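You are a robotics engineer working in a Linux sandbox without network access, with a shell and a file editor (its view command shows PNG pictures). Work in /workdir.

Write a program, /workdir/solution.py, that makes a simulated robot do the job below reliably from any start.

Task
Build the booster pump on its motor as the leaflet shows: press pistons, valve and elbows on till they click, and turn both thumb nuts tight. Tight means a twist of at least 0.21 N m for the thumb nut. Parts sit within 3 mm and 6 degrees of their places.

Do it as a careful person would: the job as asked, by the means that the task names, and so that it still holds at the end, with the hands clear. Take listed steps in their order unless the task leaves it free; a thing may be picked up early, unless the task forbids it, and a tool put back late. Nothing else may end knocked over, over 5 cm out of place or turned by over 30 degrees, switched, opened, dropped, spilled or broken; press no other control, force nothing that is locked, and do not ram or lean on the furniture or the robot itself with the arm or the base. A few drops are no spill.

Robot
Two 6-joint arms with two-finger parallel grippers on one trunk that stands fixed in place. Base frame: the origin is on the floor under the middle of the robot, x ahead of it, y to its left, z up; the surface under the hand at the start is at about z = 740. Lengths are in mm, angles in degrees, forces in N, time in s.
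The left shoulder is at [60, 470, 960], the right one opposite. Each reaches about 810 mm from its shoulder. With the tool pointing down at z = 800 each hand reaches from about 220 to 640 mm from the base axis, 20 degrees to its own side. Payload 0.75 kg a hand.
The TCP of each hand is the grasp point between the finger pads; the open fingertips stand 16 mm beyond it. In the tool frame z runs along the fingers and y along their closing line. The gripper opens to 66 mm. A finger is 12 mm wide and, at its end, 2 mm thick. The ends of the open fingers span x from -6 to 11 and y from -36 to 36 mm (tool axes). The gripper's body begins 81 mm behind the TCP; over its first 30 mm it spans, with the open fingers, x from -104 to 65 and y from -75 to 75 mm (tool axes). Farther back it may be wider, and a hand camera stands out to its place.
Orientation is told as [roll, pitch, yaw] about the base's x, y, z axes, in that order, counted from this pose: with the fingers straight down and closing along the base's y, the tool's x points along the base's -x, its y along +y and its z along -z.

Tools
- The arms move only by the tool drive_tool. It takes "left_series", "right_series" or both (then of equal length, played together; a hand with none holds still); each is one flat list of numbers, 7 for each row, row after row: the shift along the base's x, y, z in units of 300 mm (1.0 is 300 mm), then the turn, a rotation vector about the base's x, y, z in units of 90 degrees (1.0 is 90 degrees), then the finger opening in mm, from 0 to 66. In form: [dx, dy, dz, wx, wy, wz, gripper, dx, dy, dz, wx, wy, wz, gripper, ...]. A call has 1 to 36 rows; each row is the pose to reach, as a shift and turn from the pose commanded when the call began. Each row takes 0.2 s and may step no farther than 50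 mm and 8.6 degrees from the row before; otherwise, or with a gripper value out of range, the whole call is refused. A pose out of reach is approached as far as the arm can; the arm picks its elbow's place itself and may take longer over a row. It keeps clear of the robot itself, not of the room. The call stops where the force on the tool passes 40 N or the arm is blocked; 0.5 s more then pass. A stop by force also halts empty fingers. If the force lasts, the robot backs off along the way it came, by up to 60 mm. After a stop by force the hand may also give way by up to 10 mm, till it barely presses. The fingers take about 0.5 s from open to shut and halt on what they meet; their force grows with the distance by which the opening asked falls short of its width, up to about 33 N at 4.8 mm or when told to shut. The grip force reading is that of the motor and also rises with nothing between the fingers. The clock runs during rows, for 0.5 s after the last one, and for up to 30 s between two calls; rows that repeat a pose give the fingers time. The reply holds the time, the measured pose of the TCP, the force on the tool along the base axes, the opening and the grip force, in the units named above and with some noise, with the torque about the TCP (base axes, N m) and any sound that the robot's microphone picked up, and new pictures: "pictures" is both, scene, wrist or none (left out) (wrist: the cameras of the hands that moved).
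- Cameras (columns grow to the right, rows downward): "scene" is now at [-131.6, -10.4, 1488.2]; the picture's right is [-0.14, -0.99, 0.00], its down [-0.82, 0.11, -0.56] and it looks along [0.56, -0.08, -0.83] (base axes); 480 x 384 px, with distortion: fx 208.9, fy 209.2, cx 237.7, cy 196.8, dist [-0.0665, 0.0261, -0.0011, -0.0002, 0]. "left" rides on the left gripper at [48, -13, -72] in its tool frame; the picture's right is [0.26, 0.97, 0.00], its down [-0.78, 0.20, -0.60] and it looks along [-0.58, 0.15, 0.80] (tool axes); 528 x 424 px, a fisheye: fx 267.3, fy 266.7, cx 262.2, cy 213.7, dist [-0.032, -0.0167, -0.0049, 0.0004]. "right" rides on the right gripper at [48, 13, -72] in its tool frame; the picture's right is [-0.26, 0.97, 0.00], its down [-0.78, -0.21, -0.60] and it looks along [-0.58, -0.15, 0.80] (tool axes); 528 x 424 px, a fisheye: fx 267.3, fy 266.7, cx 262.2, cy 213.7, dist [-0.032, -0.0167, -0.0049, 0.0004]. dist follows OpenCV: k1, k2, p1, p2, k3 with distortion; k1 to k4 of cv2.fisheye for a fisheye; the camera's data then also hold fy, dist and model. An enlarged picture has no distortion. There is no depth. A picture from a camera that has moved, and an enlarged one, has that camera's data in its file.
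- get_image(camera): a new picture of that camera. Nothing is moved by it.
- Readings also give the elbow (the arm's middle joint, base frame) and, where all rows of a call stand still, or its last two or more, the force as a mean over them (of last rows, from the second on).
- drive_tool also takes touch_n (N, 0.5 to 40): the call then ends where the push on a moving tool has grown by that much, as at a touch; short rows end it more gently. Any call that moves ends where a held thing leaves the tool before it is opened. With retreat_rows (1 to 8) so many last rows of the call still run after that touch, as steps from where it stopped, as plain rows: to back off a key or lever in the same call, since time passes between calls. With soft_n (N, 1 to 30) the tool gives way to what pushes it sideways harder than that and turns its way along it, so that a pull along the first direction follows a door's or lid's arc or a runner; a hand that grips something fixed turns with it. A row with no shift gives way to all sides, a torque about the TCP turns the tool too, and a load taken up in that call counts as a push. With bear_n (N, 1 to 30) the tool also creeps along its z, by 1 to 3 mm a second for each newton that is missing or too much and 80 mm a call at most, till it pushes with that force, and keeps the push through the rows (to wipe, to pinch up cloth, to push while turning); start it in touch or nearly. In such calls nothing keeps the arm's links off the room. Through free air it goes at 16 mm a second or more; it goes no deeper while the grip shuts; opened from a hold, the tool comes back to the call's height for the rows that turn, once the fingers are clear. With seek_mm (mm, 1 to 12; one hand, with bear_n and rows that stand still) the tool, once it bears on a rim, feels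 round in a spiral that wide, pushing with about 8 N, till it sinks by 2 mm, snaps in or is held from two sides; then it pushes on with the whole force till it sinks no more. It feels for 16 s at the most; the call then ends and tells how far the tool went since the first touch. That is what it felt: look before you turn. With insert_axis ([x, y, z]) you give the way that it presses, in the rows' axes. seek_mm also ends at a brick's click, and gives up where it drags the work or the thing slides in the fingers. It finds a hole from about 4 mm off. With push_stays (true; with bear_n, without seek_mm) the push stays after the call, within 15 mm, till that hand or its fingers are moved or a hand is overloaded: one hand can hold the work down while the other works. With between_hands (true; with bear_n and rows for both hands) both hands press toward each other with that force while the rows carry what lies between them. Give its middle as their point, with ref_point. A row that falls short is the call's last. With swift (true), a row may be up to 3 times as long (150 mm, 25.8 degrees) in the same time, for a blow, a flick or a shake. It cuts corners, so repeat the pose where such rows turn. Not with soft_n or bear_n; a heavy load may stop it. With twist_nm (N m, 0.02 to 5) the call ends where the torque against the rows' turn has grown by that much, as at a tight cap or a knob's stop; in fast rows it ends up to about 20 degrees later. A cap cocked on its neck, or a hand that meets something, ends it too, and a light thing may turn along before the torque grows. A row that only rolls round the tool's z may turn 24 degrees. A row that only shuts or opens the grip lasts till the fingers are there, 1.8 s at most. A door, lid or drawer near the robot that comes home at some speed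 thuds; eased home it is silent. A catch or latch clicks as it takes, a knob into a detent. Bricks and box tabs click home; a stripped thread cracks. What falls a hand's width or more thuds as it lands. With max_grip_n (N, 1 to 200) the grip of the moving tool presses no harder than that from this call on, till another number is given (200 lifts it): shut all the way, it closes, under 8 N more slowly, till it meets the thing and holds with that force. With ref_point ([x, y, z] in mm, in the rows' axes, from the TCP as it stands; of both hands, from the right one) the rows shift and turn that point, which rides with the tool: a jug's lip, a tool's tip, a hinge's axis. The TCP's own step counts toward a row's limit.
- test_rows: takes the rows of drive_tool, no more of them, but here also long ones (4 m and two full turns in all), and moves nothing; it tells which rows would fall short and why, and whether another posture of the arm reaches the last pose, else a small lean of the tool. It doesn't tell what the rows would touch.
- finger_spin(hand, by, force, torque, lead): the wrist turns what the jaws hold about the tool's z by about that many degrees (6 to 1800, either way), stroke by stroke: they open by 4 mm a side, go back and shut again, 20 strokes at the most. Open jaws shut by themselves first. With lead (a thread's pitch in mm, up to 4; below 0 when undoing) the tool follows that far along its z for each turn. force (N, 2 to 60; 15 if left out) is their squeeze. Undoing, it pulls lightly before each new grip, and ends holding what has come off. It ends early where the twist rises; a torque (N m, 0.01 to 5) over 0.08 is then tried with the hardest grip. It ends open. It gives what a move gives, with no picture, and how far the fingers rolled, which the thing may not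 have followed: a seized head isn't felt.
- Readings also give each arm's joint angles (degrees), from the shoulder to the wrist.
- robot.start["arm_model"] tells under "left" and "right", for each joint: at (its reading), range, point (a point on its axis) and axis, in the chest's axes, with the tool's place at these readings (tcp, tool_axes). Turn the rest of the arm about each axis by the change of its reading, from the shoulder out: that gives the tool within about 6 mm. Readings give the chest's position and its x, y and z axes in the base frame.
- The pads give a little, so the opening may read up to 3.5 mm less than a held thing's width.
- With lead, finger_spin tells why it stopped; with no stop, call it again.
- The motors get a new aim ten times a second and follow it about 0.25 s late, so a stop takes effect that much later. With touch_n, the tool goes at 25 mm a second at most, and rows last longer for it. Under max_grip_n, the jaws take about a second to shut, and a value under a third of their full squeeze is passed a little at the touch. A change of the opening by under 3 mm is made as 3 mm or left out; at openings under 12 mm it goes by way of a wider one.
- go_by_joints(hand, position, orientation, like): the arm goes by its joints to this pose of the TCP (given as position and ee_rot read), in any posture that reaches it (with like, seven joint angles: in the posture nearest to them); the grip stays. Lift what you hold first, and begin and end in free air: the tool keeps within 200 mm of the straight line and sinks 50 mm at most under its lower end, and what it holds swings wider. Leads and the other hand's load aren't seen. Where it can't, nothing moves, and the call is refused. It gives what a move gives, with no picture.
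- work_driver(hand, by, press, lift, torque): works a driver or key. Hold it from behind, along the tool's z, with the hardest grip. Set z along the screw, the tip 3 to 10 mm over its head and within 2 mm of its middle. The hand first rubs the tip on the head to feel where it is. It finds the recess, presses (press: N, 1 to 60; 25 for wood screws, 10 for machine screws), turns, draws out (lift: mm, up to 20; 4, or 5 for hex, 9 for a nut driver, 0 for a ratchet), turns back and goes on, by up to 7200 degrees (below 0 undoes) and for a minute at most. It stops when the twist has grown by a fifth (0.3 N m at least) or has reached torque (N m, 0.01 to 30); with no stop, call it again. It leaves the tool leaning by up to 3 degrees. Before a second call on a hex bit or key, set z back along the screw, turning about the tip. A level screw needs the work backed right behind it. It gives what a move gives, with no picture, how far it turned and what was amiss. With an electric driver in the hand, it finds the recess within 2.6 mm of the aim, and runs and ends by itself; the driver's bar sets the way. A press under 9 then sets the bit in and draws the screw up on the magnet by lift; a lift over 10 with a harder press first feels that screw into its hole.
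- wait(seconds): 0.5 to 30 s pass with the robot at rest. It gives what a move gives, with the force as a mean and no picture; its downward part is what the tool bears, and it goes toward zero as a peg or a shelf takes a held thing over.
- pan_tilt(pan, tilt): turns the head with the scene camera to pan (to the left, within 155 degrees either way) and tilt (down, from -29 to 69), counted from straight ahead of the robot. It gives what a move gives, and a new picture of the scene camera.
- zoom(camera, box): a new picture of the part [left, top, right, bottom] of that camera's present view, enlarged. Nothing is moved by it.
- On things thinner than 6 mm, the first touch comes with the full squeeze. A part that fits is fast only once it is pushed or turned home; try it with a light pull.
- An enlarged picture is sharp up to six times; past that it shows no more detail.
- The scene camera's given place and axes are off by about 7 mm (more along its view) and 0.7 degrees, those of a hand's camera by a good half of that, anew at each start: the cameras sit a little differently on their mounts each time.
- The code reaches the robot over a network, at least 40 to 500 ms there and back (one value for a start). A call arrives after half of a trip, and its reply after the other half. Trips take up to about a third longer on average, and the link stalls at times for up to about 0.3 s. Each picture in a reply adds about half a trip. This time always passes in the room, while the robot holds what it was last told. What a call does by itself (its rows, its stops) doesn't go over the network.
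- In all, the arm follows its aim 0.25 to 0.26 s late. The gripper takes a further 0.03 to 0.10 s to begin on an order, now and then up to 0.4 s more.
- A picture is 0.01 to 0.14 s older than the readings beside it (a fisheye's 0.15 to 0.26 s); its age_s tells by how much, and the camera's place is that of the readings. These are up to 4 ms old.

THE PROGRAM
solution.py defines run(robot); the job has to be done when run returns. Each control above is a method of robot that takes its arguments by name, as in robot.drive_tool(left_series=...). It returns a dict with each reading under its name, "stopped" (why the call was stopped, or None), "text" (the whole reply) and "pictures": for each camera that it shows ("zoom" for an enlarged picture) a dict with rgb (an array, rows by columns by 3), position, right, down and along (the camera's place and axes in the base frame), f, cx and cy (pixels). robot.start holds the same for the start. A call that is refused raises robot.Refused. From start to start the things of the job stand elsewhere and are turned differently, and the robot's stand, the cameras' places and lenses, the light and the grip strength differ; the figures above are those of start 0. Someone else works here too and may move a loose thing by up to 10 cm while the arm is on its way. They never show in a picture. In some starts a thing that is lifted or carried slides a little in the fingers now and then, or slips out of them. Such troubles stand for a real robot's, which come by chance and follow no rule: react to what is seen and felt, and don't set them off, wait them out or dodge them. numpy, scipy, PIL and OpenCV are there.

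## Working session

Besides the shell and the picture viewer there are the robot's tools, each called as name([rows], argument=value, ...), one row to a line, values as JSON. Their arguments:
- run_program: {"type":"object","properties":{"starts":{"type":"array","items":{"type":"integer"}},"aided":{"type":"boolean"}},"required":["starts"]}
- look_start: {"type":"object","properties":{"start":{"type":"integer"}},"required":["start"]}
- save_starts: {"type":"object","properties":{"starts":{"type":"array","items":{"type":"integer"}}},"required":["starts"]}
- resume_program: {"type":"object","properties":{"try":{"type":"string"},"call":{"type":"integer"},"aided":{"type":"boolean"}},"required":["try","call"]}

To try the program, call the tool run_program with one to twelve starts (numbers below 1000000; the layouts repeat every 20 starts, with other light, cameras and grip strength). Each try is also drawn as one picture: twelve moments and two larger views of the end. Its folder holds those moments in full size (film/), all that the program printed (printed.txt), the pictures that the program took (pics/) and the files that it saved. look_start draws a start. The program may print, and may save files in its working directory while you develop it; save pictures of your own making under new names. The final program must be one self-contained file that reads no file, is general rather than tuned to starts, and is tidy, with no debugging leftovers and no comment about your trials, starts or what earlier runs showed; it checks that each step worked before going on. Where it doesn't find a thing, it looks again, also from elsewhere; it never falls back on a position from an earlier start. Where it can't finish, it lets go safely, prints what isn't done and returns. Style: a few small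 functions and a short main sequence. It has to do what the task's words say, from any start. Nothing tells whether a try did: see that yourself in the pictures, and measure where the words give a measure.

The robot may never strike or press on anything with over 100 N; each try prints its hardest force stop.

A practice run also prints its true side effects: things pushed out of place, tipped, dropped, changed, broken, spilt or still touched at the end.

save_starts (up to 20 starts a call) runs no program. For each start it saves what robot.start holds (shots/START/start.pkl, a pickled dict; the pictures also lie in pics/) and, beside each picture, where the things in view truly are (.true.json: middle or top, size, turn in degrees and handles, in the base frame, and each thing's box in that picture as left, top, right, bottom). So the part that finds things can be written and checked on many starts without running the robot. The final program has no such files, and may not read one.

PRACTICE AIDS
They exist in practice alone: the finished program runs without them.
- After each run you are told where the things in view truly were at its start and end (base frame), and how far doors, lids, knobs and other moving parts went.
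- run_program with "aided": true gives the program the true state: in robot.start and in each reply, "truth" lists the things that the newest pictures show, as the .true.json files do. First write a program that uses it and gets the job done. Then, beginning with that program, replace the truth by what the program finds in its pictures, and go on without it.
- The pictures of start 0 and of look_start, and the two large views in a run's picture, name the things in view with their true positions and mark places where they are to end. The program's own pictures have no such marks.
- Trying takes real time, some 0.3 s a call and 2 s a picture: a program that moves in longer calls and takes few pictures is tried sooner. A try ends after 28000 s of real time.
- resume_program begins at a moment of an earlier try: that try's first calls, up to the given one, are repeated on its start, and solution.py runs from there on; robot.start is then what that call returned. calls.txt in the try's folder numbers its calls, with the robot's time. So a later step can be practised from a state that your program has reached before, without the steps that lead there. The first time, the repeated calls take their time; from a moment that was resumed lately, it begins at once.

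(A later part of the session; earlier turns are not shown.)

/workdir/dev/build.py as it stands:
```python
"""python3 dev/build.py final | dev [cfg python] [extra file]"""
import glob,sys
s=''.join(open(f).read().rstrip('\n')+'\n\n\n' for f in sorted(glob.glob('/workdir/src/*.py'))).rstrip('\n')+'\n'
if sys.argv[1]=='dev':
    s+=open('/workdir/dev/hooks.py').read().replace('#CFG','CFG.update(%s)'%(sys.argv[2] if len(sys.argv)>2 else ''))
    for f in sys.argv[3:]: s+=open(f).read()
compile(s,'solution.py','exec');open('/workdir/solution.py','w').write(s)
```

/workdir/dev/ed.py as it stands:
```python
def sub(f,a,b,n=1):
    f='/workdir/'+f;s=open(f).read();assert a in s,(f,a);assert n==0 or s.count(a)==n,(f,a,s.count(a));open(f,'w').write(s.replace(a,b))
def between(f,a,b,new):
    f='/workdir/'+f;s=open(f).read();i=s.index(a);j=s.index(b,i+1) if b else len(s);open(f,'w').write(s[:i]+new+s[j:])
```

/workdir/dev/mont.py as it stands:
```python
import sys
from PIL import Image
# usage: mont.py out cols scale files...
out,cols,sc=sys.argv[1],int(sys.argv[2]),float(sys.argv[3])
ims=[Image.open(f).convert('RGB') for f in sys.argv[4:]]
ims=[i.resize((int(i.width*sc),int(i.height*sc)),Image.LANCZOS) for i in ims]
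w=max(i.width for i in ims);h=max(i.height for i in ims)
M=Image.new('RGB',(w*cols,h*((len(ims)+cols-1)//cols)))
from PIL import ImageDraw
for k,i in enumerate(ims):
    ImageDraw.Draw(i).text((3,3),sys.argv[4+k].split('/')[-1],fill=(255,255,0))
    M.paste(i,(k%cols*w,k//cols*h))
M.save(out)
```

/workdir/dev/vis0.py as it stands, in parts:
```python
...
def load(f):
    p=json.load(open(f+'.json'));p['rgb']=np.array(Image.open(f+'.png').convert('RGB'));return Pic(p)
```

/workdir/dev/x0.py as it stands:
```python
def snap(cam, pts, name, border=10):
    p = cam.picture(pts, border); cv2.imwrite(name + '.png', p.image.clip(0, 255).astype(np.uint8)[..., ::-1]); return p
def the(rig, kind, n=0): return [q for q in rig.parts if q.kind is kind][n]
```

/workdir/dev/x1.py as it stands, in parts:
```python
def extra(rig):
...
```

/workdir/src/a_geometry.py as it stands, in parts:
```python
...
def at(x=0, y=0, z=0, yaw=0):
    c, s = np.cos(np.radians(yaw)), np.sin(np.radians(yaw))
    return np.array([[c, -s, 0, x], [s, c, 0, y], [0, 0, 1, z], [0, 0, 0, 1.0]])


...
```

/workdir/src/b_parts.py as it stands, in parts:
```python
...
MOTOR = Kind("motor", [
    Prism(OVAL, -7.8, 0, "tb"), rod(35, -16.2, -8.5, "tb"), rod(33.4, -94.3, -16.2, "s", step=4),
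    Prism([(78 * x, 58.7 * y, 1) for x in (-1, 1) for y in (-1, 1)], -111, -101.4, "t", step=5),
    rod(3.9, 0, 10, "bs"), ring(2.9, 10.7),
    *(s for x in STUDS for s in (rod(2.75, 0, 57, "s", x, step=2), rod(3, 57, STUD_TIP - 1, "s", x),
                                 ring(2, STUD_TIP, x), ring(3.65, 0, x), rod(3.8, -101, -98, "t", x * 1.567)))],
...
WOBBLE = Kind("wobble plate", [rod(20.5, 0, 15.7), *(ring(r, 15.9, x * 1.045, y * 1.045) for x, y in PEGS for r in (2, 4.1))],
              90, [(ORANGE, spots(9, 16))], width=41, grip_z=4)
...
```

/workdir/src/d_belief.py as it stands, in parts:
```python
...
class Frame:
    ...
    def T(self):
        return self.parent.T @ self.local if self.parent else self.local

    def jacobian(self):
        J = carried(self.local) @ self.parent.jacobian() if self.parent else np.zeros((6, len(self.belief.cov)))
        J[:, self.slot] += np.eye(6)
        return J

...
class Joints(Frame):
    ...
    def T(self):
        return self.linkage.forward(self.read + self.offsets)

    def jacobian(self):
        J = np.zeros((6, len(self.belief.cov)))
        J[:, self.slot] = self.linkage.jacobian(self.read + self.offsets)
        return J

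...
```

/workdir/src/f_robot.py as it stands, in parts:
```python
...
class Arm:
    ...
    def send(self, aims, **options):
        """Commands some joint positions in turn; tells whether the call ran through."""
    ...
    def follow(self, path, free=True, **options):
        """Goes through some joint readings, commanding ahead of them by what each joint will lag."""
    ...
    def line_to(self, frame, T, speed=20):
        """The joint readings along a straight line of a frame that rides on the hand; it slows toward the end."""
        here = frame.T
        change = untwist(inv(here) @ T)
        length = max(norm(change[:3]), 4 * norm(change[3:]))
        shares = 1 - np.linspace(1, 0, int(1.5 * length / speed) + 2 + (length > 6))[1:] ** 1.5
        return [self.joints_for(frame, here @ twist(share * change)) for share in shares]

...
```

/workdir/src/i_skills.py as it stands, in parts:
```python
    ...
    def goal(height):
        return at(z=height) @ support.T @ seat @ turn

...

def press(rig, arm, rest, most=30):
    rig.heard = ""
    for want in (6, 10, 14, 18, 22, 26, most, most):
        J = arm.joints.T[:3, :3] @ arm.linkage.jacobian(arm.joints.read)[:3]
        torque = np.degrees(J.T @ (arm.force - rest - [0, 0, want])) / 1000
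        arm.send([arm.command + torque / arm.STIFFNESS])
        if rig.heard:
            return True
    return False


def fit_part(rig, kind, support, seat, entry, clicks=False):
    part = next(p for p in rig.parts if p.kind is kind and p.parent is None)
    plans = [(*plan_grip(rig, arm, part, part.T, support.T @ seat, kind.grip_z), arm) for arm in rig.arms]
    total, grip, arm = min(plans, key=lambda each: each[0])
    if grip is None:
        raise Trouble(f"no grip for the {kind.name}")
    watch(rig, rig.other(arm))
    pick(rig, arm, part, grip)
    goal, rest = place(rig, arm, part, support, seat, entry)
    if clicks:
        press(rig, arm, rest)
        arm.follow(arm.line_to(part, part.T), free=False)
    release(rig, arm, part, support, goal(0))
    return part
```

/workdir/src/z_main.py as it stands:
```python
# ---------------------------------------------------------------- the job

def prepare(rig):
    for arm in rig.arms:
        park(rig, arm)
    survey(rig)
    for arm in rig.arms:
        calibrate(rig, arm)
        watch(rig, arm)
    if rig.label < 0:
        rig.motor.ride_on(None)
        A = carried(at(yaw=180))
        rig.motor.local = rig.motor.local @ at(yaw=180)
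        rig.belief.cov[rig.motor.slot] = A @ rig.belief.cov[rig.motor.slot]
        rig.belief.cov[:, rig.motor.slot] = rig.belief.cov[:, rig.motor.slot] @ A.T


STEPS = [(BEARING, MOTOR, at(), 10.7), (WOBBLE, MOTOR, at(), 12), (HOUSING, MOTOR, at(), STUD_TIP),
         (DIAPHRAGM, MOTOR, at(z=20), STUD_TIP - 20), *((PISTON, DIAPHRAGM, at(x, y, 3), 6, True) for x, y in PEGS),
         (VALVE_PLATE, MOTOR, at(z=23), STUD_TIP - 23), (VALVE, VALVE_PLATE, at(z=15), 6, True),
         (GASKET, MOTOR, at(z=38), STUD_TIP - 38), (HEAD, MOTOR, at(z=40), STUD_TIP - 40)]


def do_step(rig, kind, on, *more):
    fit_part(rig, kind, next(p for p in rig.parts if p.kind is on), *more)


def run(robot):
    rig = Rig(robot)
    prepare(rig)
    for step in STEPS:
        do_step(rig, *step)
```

```bash
cd /workdir; python3 dev/mont.py /tmp/m.png 3 0.85 runs/011_start0/snap*.png; cut -c1-190 runs/011_start0/log.txt | tail -n +6
```

```text
[171]   fit p171 left  drive housing ok  sh 0.95 me 0.93 n 150 d (-0.1 0.2 -0.2 0.1 0.1 0.0) sd (0.2 0.2 0.4 0.3 0.3 0.2) 0.1s
[171]   fit p171 left  wobble plate  ok  sh 0.78 me 0.77 n 192 d (0.7 0.6 -0.9 0.3 -0.3 0.2) sd (0.7 0.7 1.0 2.0 2.0 2.0) 0.1s
[171] wobble (0.10 0.74 7.52 0.24 -0.32 0.23)
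[172] L t290 n4 tips (407.0 12.9 890.7) F (5.0 -7.1 0.0) M (0.07 0.07 0.00) g 0.0 q (53 47 46 1 82 23) {'max_grip_n': 200}
[173] L t291 n2 Fingers to (403.9 15.2 883.3) err (-1.9 -2.5 0.1) rot (-0.0 0.0 -0.2) F (5.5 -7.4 -0.5) M (0.04 0.06 0.01) g 0.0 q (54 46 49 1 80 23) 
[174] L t292 n2 Fingers to (403.9 15.2 878.3) err (1.1 0.3 1.3) rot (-0.1 -0.1 -0.1) F (5.2 -6.7 -0.8) M (0.06 0.04 -0.01) g 0.0 q (53 46 50 0 79 23) 
[175] L t293 n1 Fingers to (403.9 15.2 878.3) err (-0.1 1.2 -0.3) rot (-0.1 -0.1 -0.1) F (5.6 -6.7 -0.3) M (0.08 0.05 0.02) g 0.0 q (53 45 51 0 78 23) 
[176] L t294 n1 Fingers to (403.9 15.2 878.3) err (0.5 -0.4 5.8) rot (-0.3 -0.2 0.4) F (-3.9 5.3 -0.4) M (-0.06 -0.02 -0.03) g 0.0 q (53 45 50 0 79 24) 
[177] L t296 n1 Fingers to (403.9 15.2 878.3) err (-0.2 -0.1 0.6) rot (-0.2 -0.1 0.2) F (1.0 -1.9 2.5) M (0.06 0.03 -0.02) g 0.0 q (53 46 51 1 78 24) 
[178] L t297 n1 Fingers to (403.9 15.2 875.3) err (-0.6 0.2 0.2) rot (0.1 0.1 -0.1) F (-1.5 2.1 1.2) M (0.10 0.08 0.02) g 0.0 q (53 46 51 0 78 23) 
[178] -- press
[179] L t298 n1 tips (403.3 15.3 875.3) F (0.5 0.6 7.9) M (-0.02 -0.03 0.03) g 0.0 q (53 46 51 0 78 23) 
[180] L t299 n1 tips (402.1 15.7 872.4) F (4.0 -5.4 15.7) M (0.07 0.05 -0.02) g 0.0 q (53 46 51 0 78 23) 
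[181] L t300 n1 tips (402.1 15.8 872.4) F (-1.7 1.4 12.4) M (-0.05 -0.07 -0.02) g 0.0 q (53 46 51 0 78 23) 
[182] L t301 n1 tips (402.2 15.8 872.2) F (3.1 -3.7 19.0) M (0.01 0.03 0.01) g 0.0 q (53 46 51 0 78 23) 
[183] L t302 n1 tips (402.3 16.0 872.0) F (4.8 -6.5 26.0) M (0.13 0.14 0.02) g 0.0 q (53 46 51 0 78 23) 
[184] L t303 n1 tips (402.3 16.1 871.9) F (0.1 -0.4 24.6) M (0.04 0.05 -0.01) g 0.0 q (53 46 51 1 78 23) 
[185] L t304 n1 tips (402.4 16.1 871.6) F (3.2 -5.5 33.6) M (0.18 0.24 -0.02) g 0.0 q (54 46 51 0 78 23) 
[186] L t305 n1 tips (402.5 16.1 871.5) F (-2.5 2.7 30.5) M (0.11 0.13 0.02) g 0.0 q (54 46 51 0 78 23) 
[187] L t307 n4 Fingers to (403.8 15.2 901.3) err (-0.3 -0.3 0.2) rot (-0.1 0.1 -0.3) F (-0.2 0.8 -1.5) M (-0.05 -0.07 -0.02) g 0.0 q (53 45 47 1 83 23) 
[188] L t309 n2 tips (404.0 14.3 904.7) F (-1.1 0.4 -1.8) M (-0.08 -0.05 -0.02) g 66.1 q (53 45 46 1 83 23) {'max_grip_n': 200}
```

View /tmp/m.png

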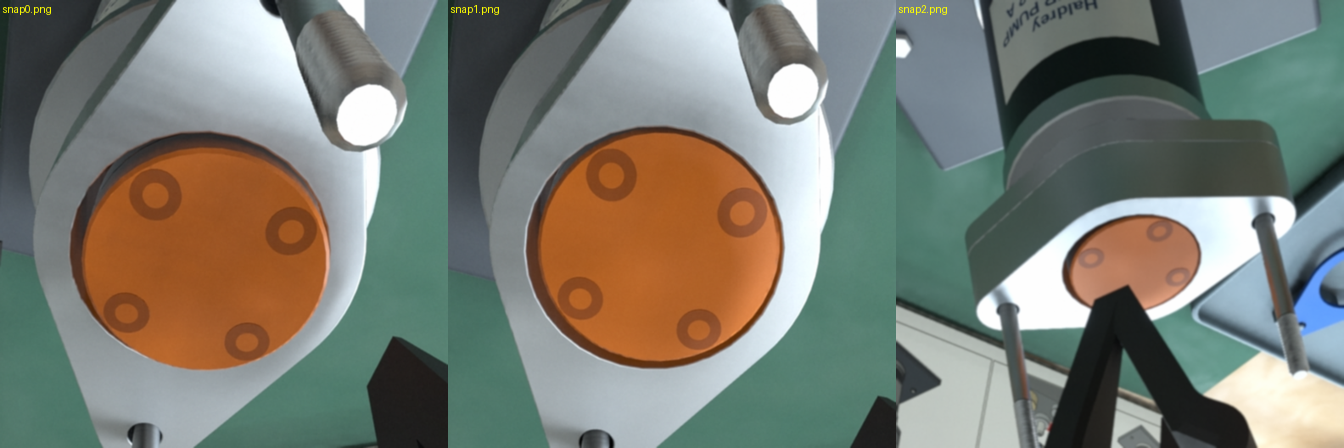

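```bash
cd /workdir
cd dev; python3 - <<'E'
from ed import *
sub('src/z_main.py','(WOBBLE, MOTOR, at(), 12)','(WOBBLE, MOTOR, at(z=4), 8)')
between('src/i_skills.py','def press(','def fit_part','''def press(rig, arm, rest, most=30, done=lambda: False):
    rig.heard = ""
    for want in (*range(6, most, 4), most, most):
        if rig.heard or done():
            return True
        J = arm.joints.T[:3, :3] @ arm.linkage.jacobian(arm.joints.read)[:3]
        torque = np.degrees(J.T @ (arm.force - rest - [0, 0, want])) / 1000
        arm.send([arm.command + torque / arm.STIFFNESS])
    return False


''')
sub('src/i_skills.py','''    if clicks:
        press(rig, arm, rest)
        arm.follow(arm.line_to(part, part.T), free=False)
''','''    if clicks or kind.radius < 30:
        press(rig, arm, rest, done=lambda: not clicks and (part.T - goal(0))[2, 3] < 1)
        arm.follow(arm.line_to(part, part.T), free=False)
''')
E
cd ..; python3 dev/build.py dev "stop=6,resume=('009_start0',1)"
```

```text
(no output)
```

resume_program(try="009_start0", call=72)

```text
start 0: the program ran to its end; ended at 505 s after 254 calls; force stops 1, the hardest at 49 N; side effects: none; picture: runs/012_start0/film.png
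truly, at the start (base frame, mm): pump motor middle [400.0, 9.0, 832.0], turned -31.0 degrees; cam bearing middle [345.0, -252.0, 750.0], turned 2.0 degrees; wobble plate middle [484.0, -285.0, 752.0], turned 2.0 degrees; drive housing middle [312.0, 335.0, 754.0], turned 1.0 degrees; diaphragm middle [314.0, 231.0, 756.0], turned 1.0 degrees; valve plate middle [438.0, 337.0, 754.0], turned 1.0 degrees; head gasket middle [440.0, 233.0, 753.0], turned 1.0 degrees; pump head middle [452.0, -212.0, 762.0], turned 2.0 degrees; piston middle [293.0, -202.0, 749.0], turned -88.0 degrees; piston middle [295.0, -254.0, 749.0], turned -88.0 degrees; piston middle [297.0, -306.0, 749.0], turned -88.0 degrees; piston middle [299.0, -358.0, 749.0], turned -88.0 degrees; outlet valve middle [343.0, -200.0, 750.0], turned -88.0 degrees; thumb nut middle [347.0, -304.0, 751.0], turned 92.0 degrees; pump elbow middle [410.0, -293.0, 761.0], turned -88.0 degrees; thumb nut middle [349.0, -356.0, 751.0], turned 92.0 degrees
truly, at the end (base frame, mm): pump motor middle [400.0, 9.0, 832.0], turned -31.0 degrees; cam bearing middle [401.0, 9.0, 858.0], turned 135.0 degrees; wobble plate middle [401.0, 9.0, 864.0], turned -31.0 degrees; drive housing middle [401.0, 9.0, 862.0], turned -31.0 degrees; diaphragm middle [401.0, 9.0, 876.0], turned -31.0 degrees; valve plate middle [438.0, 337.0, 754.0], turned 1.0 degrees; head gasket middle [440.0, 233.0, 753.0], turned 1.0 degrees; pump head middle [452.0, -212.0, 762.0], turned 2.0 degrees; piston middle [293.0, -202.0, 749.0], turned -88.0 degrees; piston middle [295.0, -254.0, 749.0], turned -88.0 degrees; piston middle [386.0, 5.0, 880.0], turned -109.0 degrees; piston middle [397.0, 24.0, 880.0], turned 72.0 degrees; outlet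 valve middle [343.0, -200.0, 750.0], turned -88.0 degrees; thumb nut middle [347.0, -304.0, 751.0], turned 92.0 degrees; pump elbow middle [410.0, -293.0, 761.0], turned -88.0 degrees; thumb nut middle [349.0, -356.0, 751.0], turned 92.0 degrees
```

```bash
cd /workdir; cat > dev/lg.sh <<'E'
#!/bin/bash
# lg.sh run from to : compact log
awk -v a=$2 -v b=$3 '{n=$1; gsub(/[\[\]]/,"",n); if ((n+0>=a && n+0<=b) || $1 !~ /^\[/) print}' /workdir/runs/$1*/log.txt | sed -E 's/ q \([^)]*\)//; s/ M \([^)]*\)//; s/ [0-9.]+s$//; s/\{.max_grip_n.: 200\}//; s/ sd \(.*//; s/ n[0-9]+ / /' | cut -c1-${4:-150}
E
chmod +x dev/lg.sh; grep -n "====\|STOP\|TEXT\|KEY\|BAD" runs/012_start0/log.txt | cut -c1-250; dev/lg.sh 012 160 225
```

```text
1:[72] ==== checkpoint 1 real 119s
4:[72] ==== step 1 wobble plate
60:[114]   fit p114 right wobble plate  BAD sh 0.42 me 0.34 n 211 d (0.5 -0.4 2.3 2.6 2.6 -0.4) sd (0.6 0.6 1.0 1.0 1.0 1.0) 0.1s
61:[114] ==== checkpoint 2 real 191s
65:[114] ==== step 2 drive housing
137:[173] ==== checkpoint 3 real 291s
142:[173] ==== step 3 diaphragm
212:[229] ==== checkpoint 4 real 372s
218:[229] ==== step 4 piston
244:[249]   fit p248 right diaphragm     BAD sh 0.50 me 0.49 n 105 d (-0.0 -0.5 0.7 0.1 -0.0 0.0) sd (0.7 0.7 0.8 0.5 0.4 0.3) 0.1s
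245:[249]   fit p248 right motor         BAD sh 0.00 me 0.00 n 5 d (-0.0 -0.0 -0.0 -0.0 -0.0 0.0) sd (0.7 0.7 0.7 0.2 0.2 0.2) 0.0s
254:[253]   fit p252 right motor         BAD sh 0.00 me 0.00 n 3 d (-0.0 -0.0 -0.0 -0.0 0.0 0.0) sd (0.3 0.3 0.4 0.2 0.2 0.2) 0.0s
255:[253]   fit p253 left  piston        BAD sh 0.45 me 0.45 n 29 d (-0.1 -0.1 -0.0 -0.0 0.0 0.0) sd (0.5 0.4 0.4 0.5 0.7 3.2) 0.1s
271:[266] KEY heard snap
283:[274] ==== checkpoint 5 real 486s
290:[274] ==== step 5 piston
318:[298]   fit p297 right diaphragm     BAD sh 0.40 me 0.39 n 109 d (0.7 -0.8 -0.7 -0.0 -0.0 -0.0) sd (0.7 0.7 0.7 0.3 0.2 0.2) 0.1s
319:[298]   fit p297 right motor         BAD sh 0.00 me 0.00 n 0 d (-0.0 -0.0 -0.0 -0.0 -0.0 0.0) sd (0.7 0.7 0.7 0.2 0.2 0.2) 0.0s
321:[298]   fit p298 left  diaphragm     BAD sh 0.41 me 0.39 n 207 d (-0.1 1.0 -0.5 0.1 0.1 0.1) sd (0.6 0.6 0.6 0.3 0.2 0.2) 0.1s
327:[301]   fit p300 right motor         BAD sh 0.00 me 0.00 n 0 d (0.0 0.0 0.0 0.0 0.0 0.0) sd (0.2 0.4 0.4 0.2 0.2 0.2) 0.0s
329:[301]   fit p301 left  diaphragm     BAD sh 0.41 me 0.39 n 144 d (-0.1 0.4 0.2 -0.0 -0.1 0.2) sd (0.4 0.2 0.4 0.2 0.2 0.1) 0.1s
348:[318] KEY heard snap
356:[324] STOPPED stopped in row 2 (right hand): the force on the tool passed its limit at 49 N (the readings are from after the stop); the commanded pose is now the measured one
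361:[326] ==== checkpoint 6 real 610s
[160] L t275 drive housing to (403.5 14.9 899.2) err (-0.1 -0.5 -0.4) rot (-0.3 -0.1 -0.2) F (4.0 -5.8 -1.2) g 55.1 
[161] L t276 drive housing to (403.5 14.9 894.2) err (0.5 -0.6 -0.8) rot (-0.1 -0.2 -0.2) F (0.2 0.9 0.2) g 55.1 
[162] L t277 drive housing to (403.5 14.9 889.2) err (1.0 -0.6 -0.4) rot (-0.3 -0.1 -0.1) F (1.0 -1.5 0.4) g 55.1 
[163] L t278 drive housing to (403.5 14.9 884.2) err (0.5 0.3 -2.7) rot (-0.1 -0.1 -0.0) F (1.9 -2.3 0.0) g 55.1 
[164] L t279 drive housing to (403.5 14.9 879.2) err (-0.8 0.1 -4.3) rot (-0.0 -0.1 -0.1) F (2.1 -2.7 0.1) g 55.1 
[165] L t280 drive housing to (403.5 14.9 874.2) err (-0.0 0.5 -0.6) rot (-0.2 -0.0 0.1) F (2.2 -1.7 1.7) g 55.1 
[166] L t281 drive housing to (403.5 14.9 869.2) err (0.7 -0.9 4.4) rot (-0.4 -0.4 0.1) F (-2.5 3.6 0.2) g 55.1 
[167] L t282 drive housing to (403.5 14.9 864.2) err (0.2 -0.2 -0.1) rot (-0.3 -0.4 0.0) F (1.1 -0.9 1.3) g 55.1 
[168] L t284 drive housing to (403.5 14.9 859.2) err (0.0 -0.3 2.2) rot (-0.3 -0.4 0.0) F (1.2 -0.9 0.7) g 55.1 
[169] L t285 drive housing to (403.5 14.9 854.2) err (1.0 -0.7 0.5) rot (-0.7 -0.2 -0.1) F (-1.1 1.5 -1.1) g 55.1 
[170] L t286 drive housing to (403.5 14.9 850.2) err (0.8 -0.6 1.6) rot (-0.4 -0.3 -0.0) F (2.3 -2.0 8.8) g 55.1 
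[170] -- release
[171] L t289 tips (403.8 14.8 858.4) F (-0.9 2.5 0.1) g 61.2 
[172] L t290 Fingers to (403.8 14.8 888.4) err (-0.5 1.2 -1.5) rot (0.1 -0.1 -0.0) F (1.0 0.1 -1.8) g 61.2 
[173]   fit p173 left  motor         ok  sh 0.86 me 0.86 n 294 d (-0.1 -0.2 0.2 0.0 0.0 0.0)
[173]   fit p173 left  drive housing ok  sh 0.95 me 0.94 n 227 d (0.5 0.3 0.3 -0.1 -0.0 -0.0)
[173] ==== checkpoint 3 real
[173]       motor (403.6 14.8 851.2 0.0 -0.1 -30.8)
[173]       drive housing (0.2 0.4 0.3 -0.1 -0.0 -0.0)
[173]       wobble plate (-0.0 0.0 4.0 -0.0 0.0 90.0)
[173]       cam bearing (-0.1 -0.1 0.4 0.1 -0.6 170.0)
[173] ==== step 3 diaphragm
[173] plan left diaphragm 3.9 lean 5
[173] plan right diaphragm inf 
[173] -- pick
[174] L t294 Fingers to (403.4 16.1 944.9) err (-0.5 -0.4 0.7) rot (0.0 0.0 -0.4) F (-4.8 6.5 -2.7) g 66.1 
[175] L t299 Fingers to (314.4 235.4 802.4) err (3.8 -3.2 10.9) rot (-0.8 -1.3 -0.2) F (3.2 -2.7 -1.2) g 66.1 
[176]   fit p176 left  diaphragm     ok  sh 0.76 me 0.75 n 290 d (0.2 0.5 -0.7 -0.1 0.1 -0.3)
[177] L t302 Fingers to (314.7 235.6 772.4) err (-1.7 1.9 -3.1) rot (0.2 0.4 -0.2) F (0.0 -0.4 1.4) g 66.1 
[178]   fit p178 left  diaphragm     ok  sh 0.73 me 0.73 n 293 d (-0.7 -0.1 0.5 0.0 -0.0 0.1)
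[178]   fit p178 left  Fingers       ok  sh 0.98 me 0.98 n 172 d (-0.0 0.0 0.0 -0.0 -0.0 0.0)
[179] L t303 Fingers to (314.5 235.5 765.6) err (-0.7 -0.6 -0.5) rot (-0.1 -0.0 -0.1) F (-0.9 0.7 1.5) g 66.1 
[180] L t304 Fingers to (314.5 235.5 765.6) err (-1.2 1.0 1.3) rot (0.2 0.1 -0.2) F (0.0 -0.7 -2.9) g 66.1 
[181] L t306 Fingers to (314.5 235.5 765.6) err (0.3 0.7 -0.9) rot (-0.1 0.1 0.3) F (-1.3 0.5 1.0) g 66.1 
[182] L t307 Fingers to (314.5 235.5 751.1) err (-0.1 -1.5 -0.3) rot (-0.5 -0.0 -0.1) F (0.4 -0.4 1.2) g 66.1 
[183] L t308 Fingers to (314.5 235.5 748.1) err (-0.4 0.4 -0.2) rot (0.3 -0.1 -0.1) F (-0.4 1.7 0.9) g 66.1 
[184] L t310 Fingers to (314.5 235.5 748.1) err (-0.8 -1.4 1.6) rot (-0.1 -0.1 -0.2) F (0.0 -0.5 -2.7) g 66.1 
[185] L t311 Fingers to (314.5 235.5 748.1) err (0.2 -1.3 1.0) rot (-0.4 -0.2 0.2) F (1.0 -0.8 1.2) g 66.1 
[186] L t312 Fingers to (314.5 235.5 748.1) err (-1.5 1.1 -1.0) rot (-0.0 0.4 -0.0) F (-1.3 0.3 1.0) g 66.1 
[187] L t313 Fingers to (314.5 235.5 748.1) err (-3.0 0.6 -0.4) rot (0.3 0.4 0.0) F (0.2 -0.2 -1.8) g 66.1 
[188] L t314 Fingers to (314.5 235.5 748.1) err (-0.7 1.3 0.3) rot (0.0 0.2 -0.2) F (-1.7 1.2 2.0) g 66.1 
[189] L t315 Fingers to (314.5 235.5 748.1) err (-1.1 2.0 -1.7) rot (0.4 0.4 -0.5) F (-1.8 1.6 1.8) g 66.1 
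[190] L t316 Fingers to (314.5 235.5 748.1) err (0.9 0.5 1.4) rot (0.2 -0.4 -0.3) F (0.2 -0.2 -2.4) g 66.1 
[191] L t319 tips (316.7 234.0 751.4) F (0.1 0.7 0.5) g 54.7 {'max_grip_n': 12}
[192] L t321 diaphragm to (314.5 235.5 796.7) err (-0.1 -1.7 0.1) rot (-0.2 0.2 0.1) F (0.1 0.7 -3.5) g 54.7 
[192] -- place
[193] L t326 diaphragm to (403.5 14.8 946.8) err (-0.4 0.0 -10.3) rot (0.6 1.0 0.4) F (-4.3 5.6 -2.1) g 54.7 
[193] -- measure
[195]   fit p194 left  diaphragm     ok  sh 0.72 me 0.71 n 278 d (-0.7 -1.2 0.1 -0.2 -0.4 0.1)
[195]   fit p194 left  motor         ok  sh 0.86 me 0.86 n 147 d (0.1 -0.1 0.3 -0.1 -0.0 -0.0)
[195]   fit p195 right diaphragm     ok  sh 0.84 me 0.83 n 154 d (0.2 0.4 -0.1 -0.3 0.3 -0.1)
[195]   fit p195 right motor         ok  sh 0.76 me 0.75 n 293 d (-0.1 -0.3 -0.4 -0.1 0.0 -0.0)
[196] L t329 diaphragm to (403.6 14.8 929.8) err (0.4 -0.9 -0.4) rot (-0.1 -0.2 -0.2) F (5.7 -8.4 1.8) g 54.7 
[197] L t330 diaphragm to (403.6 14.8 929.8) err (-0.3 1.1 -0.9) rot (0.2 0.0 -0.2) F (2.2 -3.8 -1.4) g 54.7 
[198] L t331 diaphragm to (403.6 14.8 929.8) err (1.2 1.1 -1.1) rot (0.0 -0.1 0.1) F (-3.5 4.0 -1.3) g 54.7 
[199] L t332 diaphragm to (403.6 14.8 929.8) err (1.1 0.4 -0.6) rot (-0.1 0.0 0.2) F (-4.3 5.9 -1.6) g 54.7 
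[200] L t333 diaphragm to (403.6 14.8 929.8) err (-0.2 -1.5 2.0) rot (-0.3 -0.1 0.0) F (-4.5 7.0 -1.5) g 54.7 
[201] L t334 diaphragm to (403.6 14.8 929.8) err (1.3 -1.3 1.5) rot (-0.3 -0.5 -0.1) F (4.9 -7.8 1.0) g 54.7 
[202] L t336 diaphragm to (403.6 14.8 929.8) err (2.0 1.2 0.8) rot (-0.0 -0.0 0.0) F (5.2 -5.8 0.5) g 54.7 
[203] L t337 diaphragm to (403.6 14.8 929.8) err (-1.3 -0.4 -0.9) rot (0.1 0.1 -0.1) F (2.9 -4.3 0.0) g 54.7 
[203] -- measure
[205]   fit p204 left  diaphragm     ok  sh 0.73 me 0.72 n 277 d (0.1 -0.0 -0.1 0.0 0.0 0.0)
[205]   fit p204 left  motor         ok  sh 0.87 me 0.87 n 150 d (0.2 0.0 0.3 -0.0 -0.0 -0.0)
[205]   fit p205 right diaphragm     ok  sh 0.84 me 0.83 n 141 d (0.0 0.3 0.1 -0.1 0.0 -0.0)
[205]   fit p205 right motor         ok  sh 0.76 me 0.76 n 280 d (-0.1 -0.1 -0.1 -0.0 0.0 -0.0)
[206] L t339 diaphragm to (403.6 14.8 927.3) err (0.3 0.9 2.1) rot (0.0 0.1 0.1) F (-1.4 1.0 -1.9) g 54.7 
[207] L t340 diaphragm to (403.6 14.8 927.3) err (-0.6 -0.9 -2.3) rot (0.0 0.1 0.0) F (-1.4 0.5 0.6) g 54.7 
[208] L t342 diaphragm to (403.6 14.8 927.3) err (-0.7 -1.2 -1.8) rot (-0.0 -0.0 -0.1) F (-1.4 -0.3 -2.3) g 54.7 
[209] L t343 diaphragm to (403.6 14.8 927.3) err (-0.1 -1.1 2.2) rot (-0.2 -0.0 0.0) F (-2.5 1.5 -3.3) g 54.7 
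[210] L t344 diaphragm to (403.6 14.8 927.3) err (1.4 -0.3 0.0) rot (-0.2 -0.1 0.0) F (5.1 -6.1 0.2) g 54.7 
[211] L t345 diaphragm to (403.6 14.8 927.3) err (-0.4 1.3 -2.9) rot (0.4 0.0 -0.1) F (3.0 -4.6 -1.0) g 54.7 
[212] L t346 diaphragm to (403.6 14.8 927.3) err (-0.4 0.2 -0.1) rot (0.1 -0.0 0.0) F (-3.8 5.4 -0.1) g 54.7 
[213] L t347 diaphragm to (403.6 14.8 927.3) err (-0.4 0.1 0.0) rot (0.1 -0.0 0.0) F (-3.0 5.5 -1.1) g 54.7 
[214] L t348 diaphragm to (403.6 14.8 925.3) err (-0.3 0.3 -0.7) rot (0.0 0.2 0.0) F (5.6 -7.3 0.7) g 54.7 
[215] L t349 diaphragm to (403.6 14.8 923.3) err (0.5 0.7 1.4) rot (0.1 0.0 -0.1) F (4.9 -6.5 1.6) g 54.7 
[216] L t350 diaphragm to (403.6 14.8 921.3) err (0.1 -0.2 -2.0) rot (-0.0 -0.2 -0.2) F (6.6 -7.9 0.6) g 54.7 
[217] L t351 diaphragm to (403.6 14.8 919.3) err (0.2 -0.5 2.1) rot (-0.2 -0.3 0.1) F (0.3 -0.9 0.8) g 54.7 
[218] L t353 diaphragm to (403.6 14.8 914.3) err (-0.0 0.3 -2.4) rot (0.0 0.0 0.2) F (2.0 -2.5 1.6) g 54.7 
[219] L t354 diaphragm to (403.6 14.8 909.3) err (0.0 0.6 -1.4) rot (-0.1 0.2 0.1) F (0.6 -1.7 1.2) g 54.7 
[220] L t355 diaphragm to (403.6 14.8 904.3) err (0.4 0.1 -1.2) rot (-0.1 -0.1 -0.2) F (1.6 -2.0 1.2) g 54.7 
[221] L t356 diaphragm to (403.6 14.8 899.3) err (0.4 0.4 0.6) rot (0.1 -0.0 -0.2) F (-0.7 0.3 0.2) g 54.7 
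[222] L t357 diaphragm to (403.6 14.8 894.3) err (0.4 -0.2 0.3) rot (0.0 -0.1 -0.2) F (1.0 -1.3 1.5) g 54.7 
[223] L t358 diaphragm to (403.6 14.8 889.3) err (0.3 -0.4 2.7) rot (-0.1 -0.1 0.3) F (1.3 -1.0 2.7) g 54.7 
[224] L t359 diaphragm to (403.6 14.8 884.3) err (-0.2 0.1 0.0) rot (-0.0 -0.0 -0.1) F (2.4 -1.7 0.5) g 54.7 
[225] L t360 diaphragm to (403.6 14.8 879.3) err (-0.3 0.1 0.1) rot (-0.0 -0.0 -0.1) F (1.0 -0.7 1.1) g 54.7 
```

```bash
cd /workdir; dev/lg.sh 012 100 114 | grep -v fit; dev/lg.sh 012 254 274; dev/lg.sh 012 308 326; python3 dev/mont.py /tmp/m.png 4 0.65 runs/012_start0/fit_0{114,178,229,248,249,274,298,326}.jpg; python3 - <<'E'
import pickle
f=open('/workdir/runs/012_start0/replies.pkl','rb')
while 1:
    try: n,kw,o=pickle.load(f)
    except EOFError: break
    if 'heard' in o: print(o['text']); print(list(o)); break
E
```

```text
[100] R t194 wobble plate to (404.1 15.3 865.8) err (-0.3 -0.2 -0.1) rot (-0.0 -0.1 0.0) F (0.2 -0.5 0.7) g 39.9 
[101] R t195 wobble plate to (404.1 15.3 863.8) err (0.2 0.2 0.0) rot (-0.0 -0.1 0.1) F (0.1 -1.1 1.0) g 39.9 
[102] R t196 wobble plate to (404.1 15.3 861.8) err (1.0 0.5 1.4) rot (0.1 -0.4 0.2) F (-1.0 -1.3 4.0) g 39.9 
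[103] R t197 wobble plate to (404.1 15.3 859.8) err (0.8 0.2 3.4) rot (0.2 -0.3 -0.0) F (-0.3 -1.3 6.3) g 39.9 
[104] R t198 wobble plate to (404.1 15.3 857.8) err (0.9 0.4 5.5) rot (0.3 -0.2 -0.1) F (-0.3 0.3 9.1) g 39.9 
[104] -- press
[105] R t199 tips (408.6 16.4 869.5) F (0.0 0.4 6.9) g 39.9 
[106] R t200 tips (408.8 16.5 869.5) F (-0.2 -1.0 11.0) g 39.9 
[107] R t202 tips (409.0 15.5 866.4) F (-1.2 -3.2 2.5) g 39.9 
[108] R t203 tips (407.9 14.8 863.6) F (1.9 3.7 21.6) g 39.9 
[109] R t204 tips (407.9 14.8 863.5) F (1.2 1.5 23.0) g 39.9 
[110] R t205 tips (407.9 14.9 863.0) F (0.5 -1.4 22.0) g 39.9 
[111] R t206 wobble plate to (405.0 14.8 856.3) err (-0.1 -0.0 -0.2) rot (-0.0 0.0 -0.0) F (-1.5 -0.7 21.5) g 39.9 
[111] -- release
[112] R t207 tips (405.4 13.6 853.8) F (2.0 3.2 21.4) g 46.7 
[113] R t209 Fingers to (405.4 13.6 883.8) err (-0.4 0.8 -1.5) rot (-0.2 0.3 0.1) F (1.2 3.3 -0.6) g 46.0 
[114] ==== checkpoint 2 real
[114]       motor (403.8 14.8 851.3 0.0 -0.1 -30.9)
[114]       wobble plate (0.0 0.0 4.0 -0.0 -0.0 90.0)
[114]       cam bearing (-0.1 -0.1 0.4 0.1 -0.6 170.0)
[114] ==== step 2 drive housing
[114] plan left drive housing 2.8 lean 5
[114] plan right drive housing inf 
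[254] R t408 piston to (388.8 11.4 885.4) err (-0.7 0.3 -1.9) rot (-0.3 0.1 0.2) F (-2.3 -4.4 -0.4) g 12.5 
[255] R t409 piston to (388.8 11.4 885.4) err (-0.4 0.0 -3.0) rot (-0.2 0.1 0.2) F (3.5 5.4 -0.9) g 12.5 
[256] R t410 piston to (388.8 11.4 885.4) err (-0.3 0.3 -2.1) rot (-0.1 0.2 -0.1) F (1.3 2.1 -2.4) g 12.5 
[257] R t411 piston to (388.8 11.4 885.4) err (-0.2 -0.1 -0.7) rot (-0.1 0.0 -0.0) F (2.0 4.3 -1.2) g 12.5 
[258] R t412 piston to (388.8 11.4 883.4) err (0.2 -0.1 0.1) rot (0.0 -0.1 0.0) F (-2.0 -1.4 0.6) g 12.5 
[259] R t414 piston to (388.8 11.4 881.4) err (0.3 -0.0 1.0) rot (0.0 -0.1 -0.1) F (1.3 1.5 1.7) g 12.5 
[260] R t415 piston to (388.8 11.4 879.4) err (0.4 0.2 2.3) rot (0.1 -0.1 -0.1) F (1.4 1.8 1.5) g 12.5 
[261] R t416 piston to (388.8 11.4 877.4) err (0.3 -0.1 2.9) rot (0.1 -0.1 -0.1) F (0.6 0.8 1.4) g 12.5 
[262] R t417 piston to (388.8 11.4 875.9) err (0.4 -0.0 3.4) rot (0.2 -0.2 -0.1) F (1.1 2.1 4.8) g 12.5 
[262] -- press
[263] R t418 tips (389.1 11.7 881.0) F (1.0 1.7 6.2) g 12.5 
[264] R t419 tips (388.1 10.8 879.0) F (2.1 2.8 5.9) g 12.5 
[265] R t420 tips (387.6 10.3 878.1) F (0.8 2.8 10.2) g 12.5 
[266] KEY heard snap
[266] R t421 tips (387.4 10.0 877.2) F (3.9 7.8 14.0) g 12.5 
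[267] R t422 tips (387.5 10.0 877.2) F (2.6 4.1 19.1) g 12.5 
[268] R t423 tips (387.5 10.1 877.2) F (-1.0 0.1 21.4) g 12.5 
[269] R t424 tips (387.6 9.6 876.9) F (2.5 4.8 30.7) g 12.5 
[270] R t426 tips (387.6 9.7 876.8) F (0.3 3.1 27.9) g 12.5 
[271] R t427 piston to (387.7 9.7 874.8) err (0.0 -0.0 0.0) rot (0.0 -0.0 -0.0) F (1.0 4.1 27.0) g 12.5 
[271] -- release
[272] R t428 tips (386.0 10.2 876.7) F (0.9 4.8 31.0) g 18.2 
[273] R t430 Fingers to (386.0 10.2 906.7) err (6.3 -4.6 1.8) rot (0.0 -0.3 -0.3) F (1.0 1.2 -1.9) g 18.6 
[274]   fit p274 right diaphragm     ok  sh 0.66 me 0.65 n 78 d (0.2 -0.8 -0.6 -0.1 -0.1 -0.0)
[274]   fit p274 right piston        ok  sh 0.83 me 0.83 n 68 d (-0.5 -0.1 -0.1 0.6 -0.8 -0.0)
[274] ==== checkpoint 5 real
[274]       motor (403.5 14.9 851.1 0.0 -0.1 -30.8)
[274]       drive housing (0.2 0.4 0.3 -0.1 -0.0 -0.0)
[274]       wobble plate (-0.0 0.0 4.0 -0.0 0.0 90.0)
[274]       piston (-11.2 -10.9 25.5 -1.7 1.4 10.0)
[274]       diaphragm (-0.3 -0.2 22.0 -2.4 1.8 0.0)
[274]       cam bearing (-0.1 -0.1 0.4 0.1 -0.6 170.0)
[274] ==== step 5 piston
[274] plan left piston inf 
[274] plan right piston 4.1 lean 20
[274] -- pick
[308] R t485 piston to (399.6 29.6 884.4) err (0.4 0.1 1.8) rot (-0.1 -0.3 -0.2) F (3.9 5.2 0.7) g 12.5 
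[309] R t486 piston to (399.6 29.6 884.4) err (-1.1 -0.1 -0.4) rot (-0.1 -0.0 0.2) F (1.7 1.3 0.3) g 12.5 
[310] R t487 piston to (399.6 29.6 882.4) err (-0.2 -0.5 0.7) rot (-0.1 -0.0 0.2) F (-0.6 -0.4 1.0) g 12.5 
[311] R t488 piston to (399.6 29.6 880.4) err (0.6 0.1 0.8) rot (0.0 -0.1 0.1) F (-0.8 -1.0 2.0) g 12.5 
[312] R t489 piston to (399.6 29.6 878.4) err (-0.5 0.8 1.2) rot (0.1 0.1 0.1) F (0.6 0.3 0.9) g 12.5 
[313] R t490 piston to (399.6 29.6 876.4) err (0.0 1.4 0.1) rot (0.3 -0.1 -0.0) F (0.0 -1.5 4.4) g 12.5 
[314] R t492 piston to (399.6 29.6 874.9) err (0.1 1.3 1.4) rot (0.3 -0.3 0.3) F (1.4 2.7 9.0) g 12.5 
[314] -- press
[315] R t493 tips (399.8 31.3 881.3) F (-3.1 -4.7 0.9) g 12.5 
[316] R t494 tips (399.8 30.7 880.8) F (2.0 3.3 13.7) g 12.5 
[317] R t495 tips (399.7 30.7 880.8) F (-0.1 0.5 10.4) g 12.5 
[318] KEY heard snap
[318] R t496 tips (399.5 30.5 879.5) F (1.2 1.8 15.4) g 12.5 
[319] R t497 tips (399.5 30.3 879.7) F (0.8 0.8 20.4) g 12.5 
[320] R t498 tips (399.4 30.2 879.5) F (3.6 4.3 25.4) g 12.5 
[321] R t499 tips (399.3 29.6 877.0) F (0.6 -0.4 26.3) g 12.5 
[322] R t500 tips (399.4 29.5 876.9) F (4.2 5.7 35.2) g 12.5 
[323] R t501 piston to (399.2 28.7 872.2) err (0.0 -0.0 -0.2) rot (-0.0 -0.0 -0.0) F (4.9 5.0 37.0) g 12.5 
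[323] -- release
[324] STOPPED stopped in row 2 (right hand): the force on the tool passed its limit at 49 N (the readings are from after the stop); the commanded pose
[324] R t503 tips (396.9 30.6 876.8) F (0.2 -0.6 2.4) g 18.6 
[325] R t504 Fingers to (396.9 30.6 906.8) err (6.9 0.9 3.2) rot (0.1 -1.7 -0.3) F (0.2 -0.1 -2.3) g 18.6 
[326]   fit p326 right diaphragm     ok  sh 0.51 me 0.51 n 47 d (-0.1 -0.4 -0.3 -0.1 -0.0 0.0)
[326]   fit p326 right piston        ok  sh 0.87 me 0.86 n 70 d (-0.2 0.2 0.1 -0.7 1.2 -0.0)
[326] ==== checkpoint 6 real
[326]       motor (403.5 14.9 851.0 0.0 -0.1 -30.8)
[326]       drive housing (0.2 0.4 0.3 -0.1 -0.0 -0.0)
[326]       wobble plate (0.0 -0.0 4.0 -0.0 0.0 90.0)
[326]       piston (-11.1 -10.9 25.4 -1.6 1.4 10.0)
[326]       piston (-11.1 10.6 24.9 -1.7 -2.3 -169.9)
[326]       diaphragm (-0.3 -0.2 21.9 -2.3 1.8 0.0)
[326]       cam bearing (-0.1 -0.1 0.4 0.1 -0.6 170.0)
clock: 421.2
left_position: [280.6, 150.1, 1051.7]
left_ee_rot: [-3.1, -39.2, -51.2]
left_ft_force: [0.2, -0.8, -0.3]
left_torque: [-0.01, -0.01, 0.01]
left_opening: 60.4
left_grasp_force: 0.0
left_joint angles: [55.1, -17.3, 0.0, 118.4, 1.0, 39.6, 2.2]
left_elbow: [41.1, 497.0, 1264.0]
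right_position: [386.9, 1.6, 888.4]
right_ee_rot: [0.0, -9.3, 82.4]
right_ft_force: [3.9, 7.8, 14.0]
right_torque: [0.04, -0.06, 0.01]
right_opening: 12.5
right_grasp_force: 33.1
right_joint angles: [53.7, 43.5, 0.0, 56.3, 4.7, 72.1, -29.9]
right_elbow: [208.0, -268.8, 1137.1]
right joints allow a turn about the tool's z of: [200.0, -140.0]
chest position: [-0.1, 0.2, 959.9]
chest axes: [[1.0, 0.0, 0.0001], [0.0, 1.0, -0.0001], [-0.0001, 0.0001, 1.0]]
head pan, tilt: [-7.9, 55.6]
heard: snap
['stopped', 'text', 'clock', 'left_position', 'left_ee_rot', 'left_ft_force', 'left_torque', 'left_opening', 'left_grasp_force', 'left_joint angles', 'left_elbow', 'right_position', 'right_ee_rot', 'right_ft_force', 'right_torque', 'right_opening', 'right_grasp_force', 'right_joint angles', 'right_elbow', "right joints allow a turn about the tool's z of", 'chest position', 'chest axes', 'head pan, tilt', 'heard', 'pictures']
```

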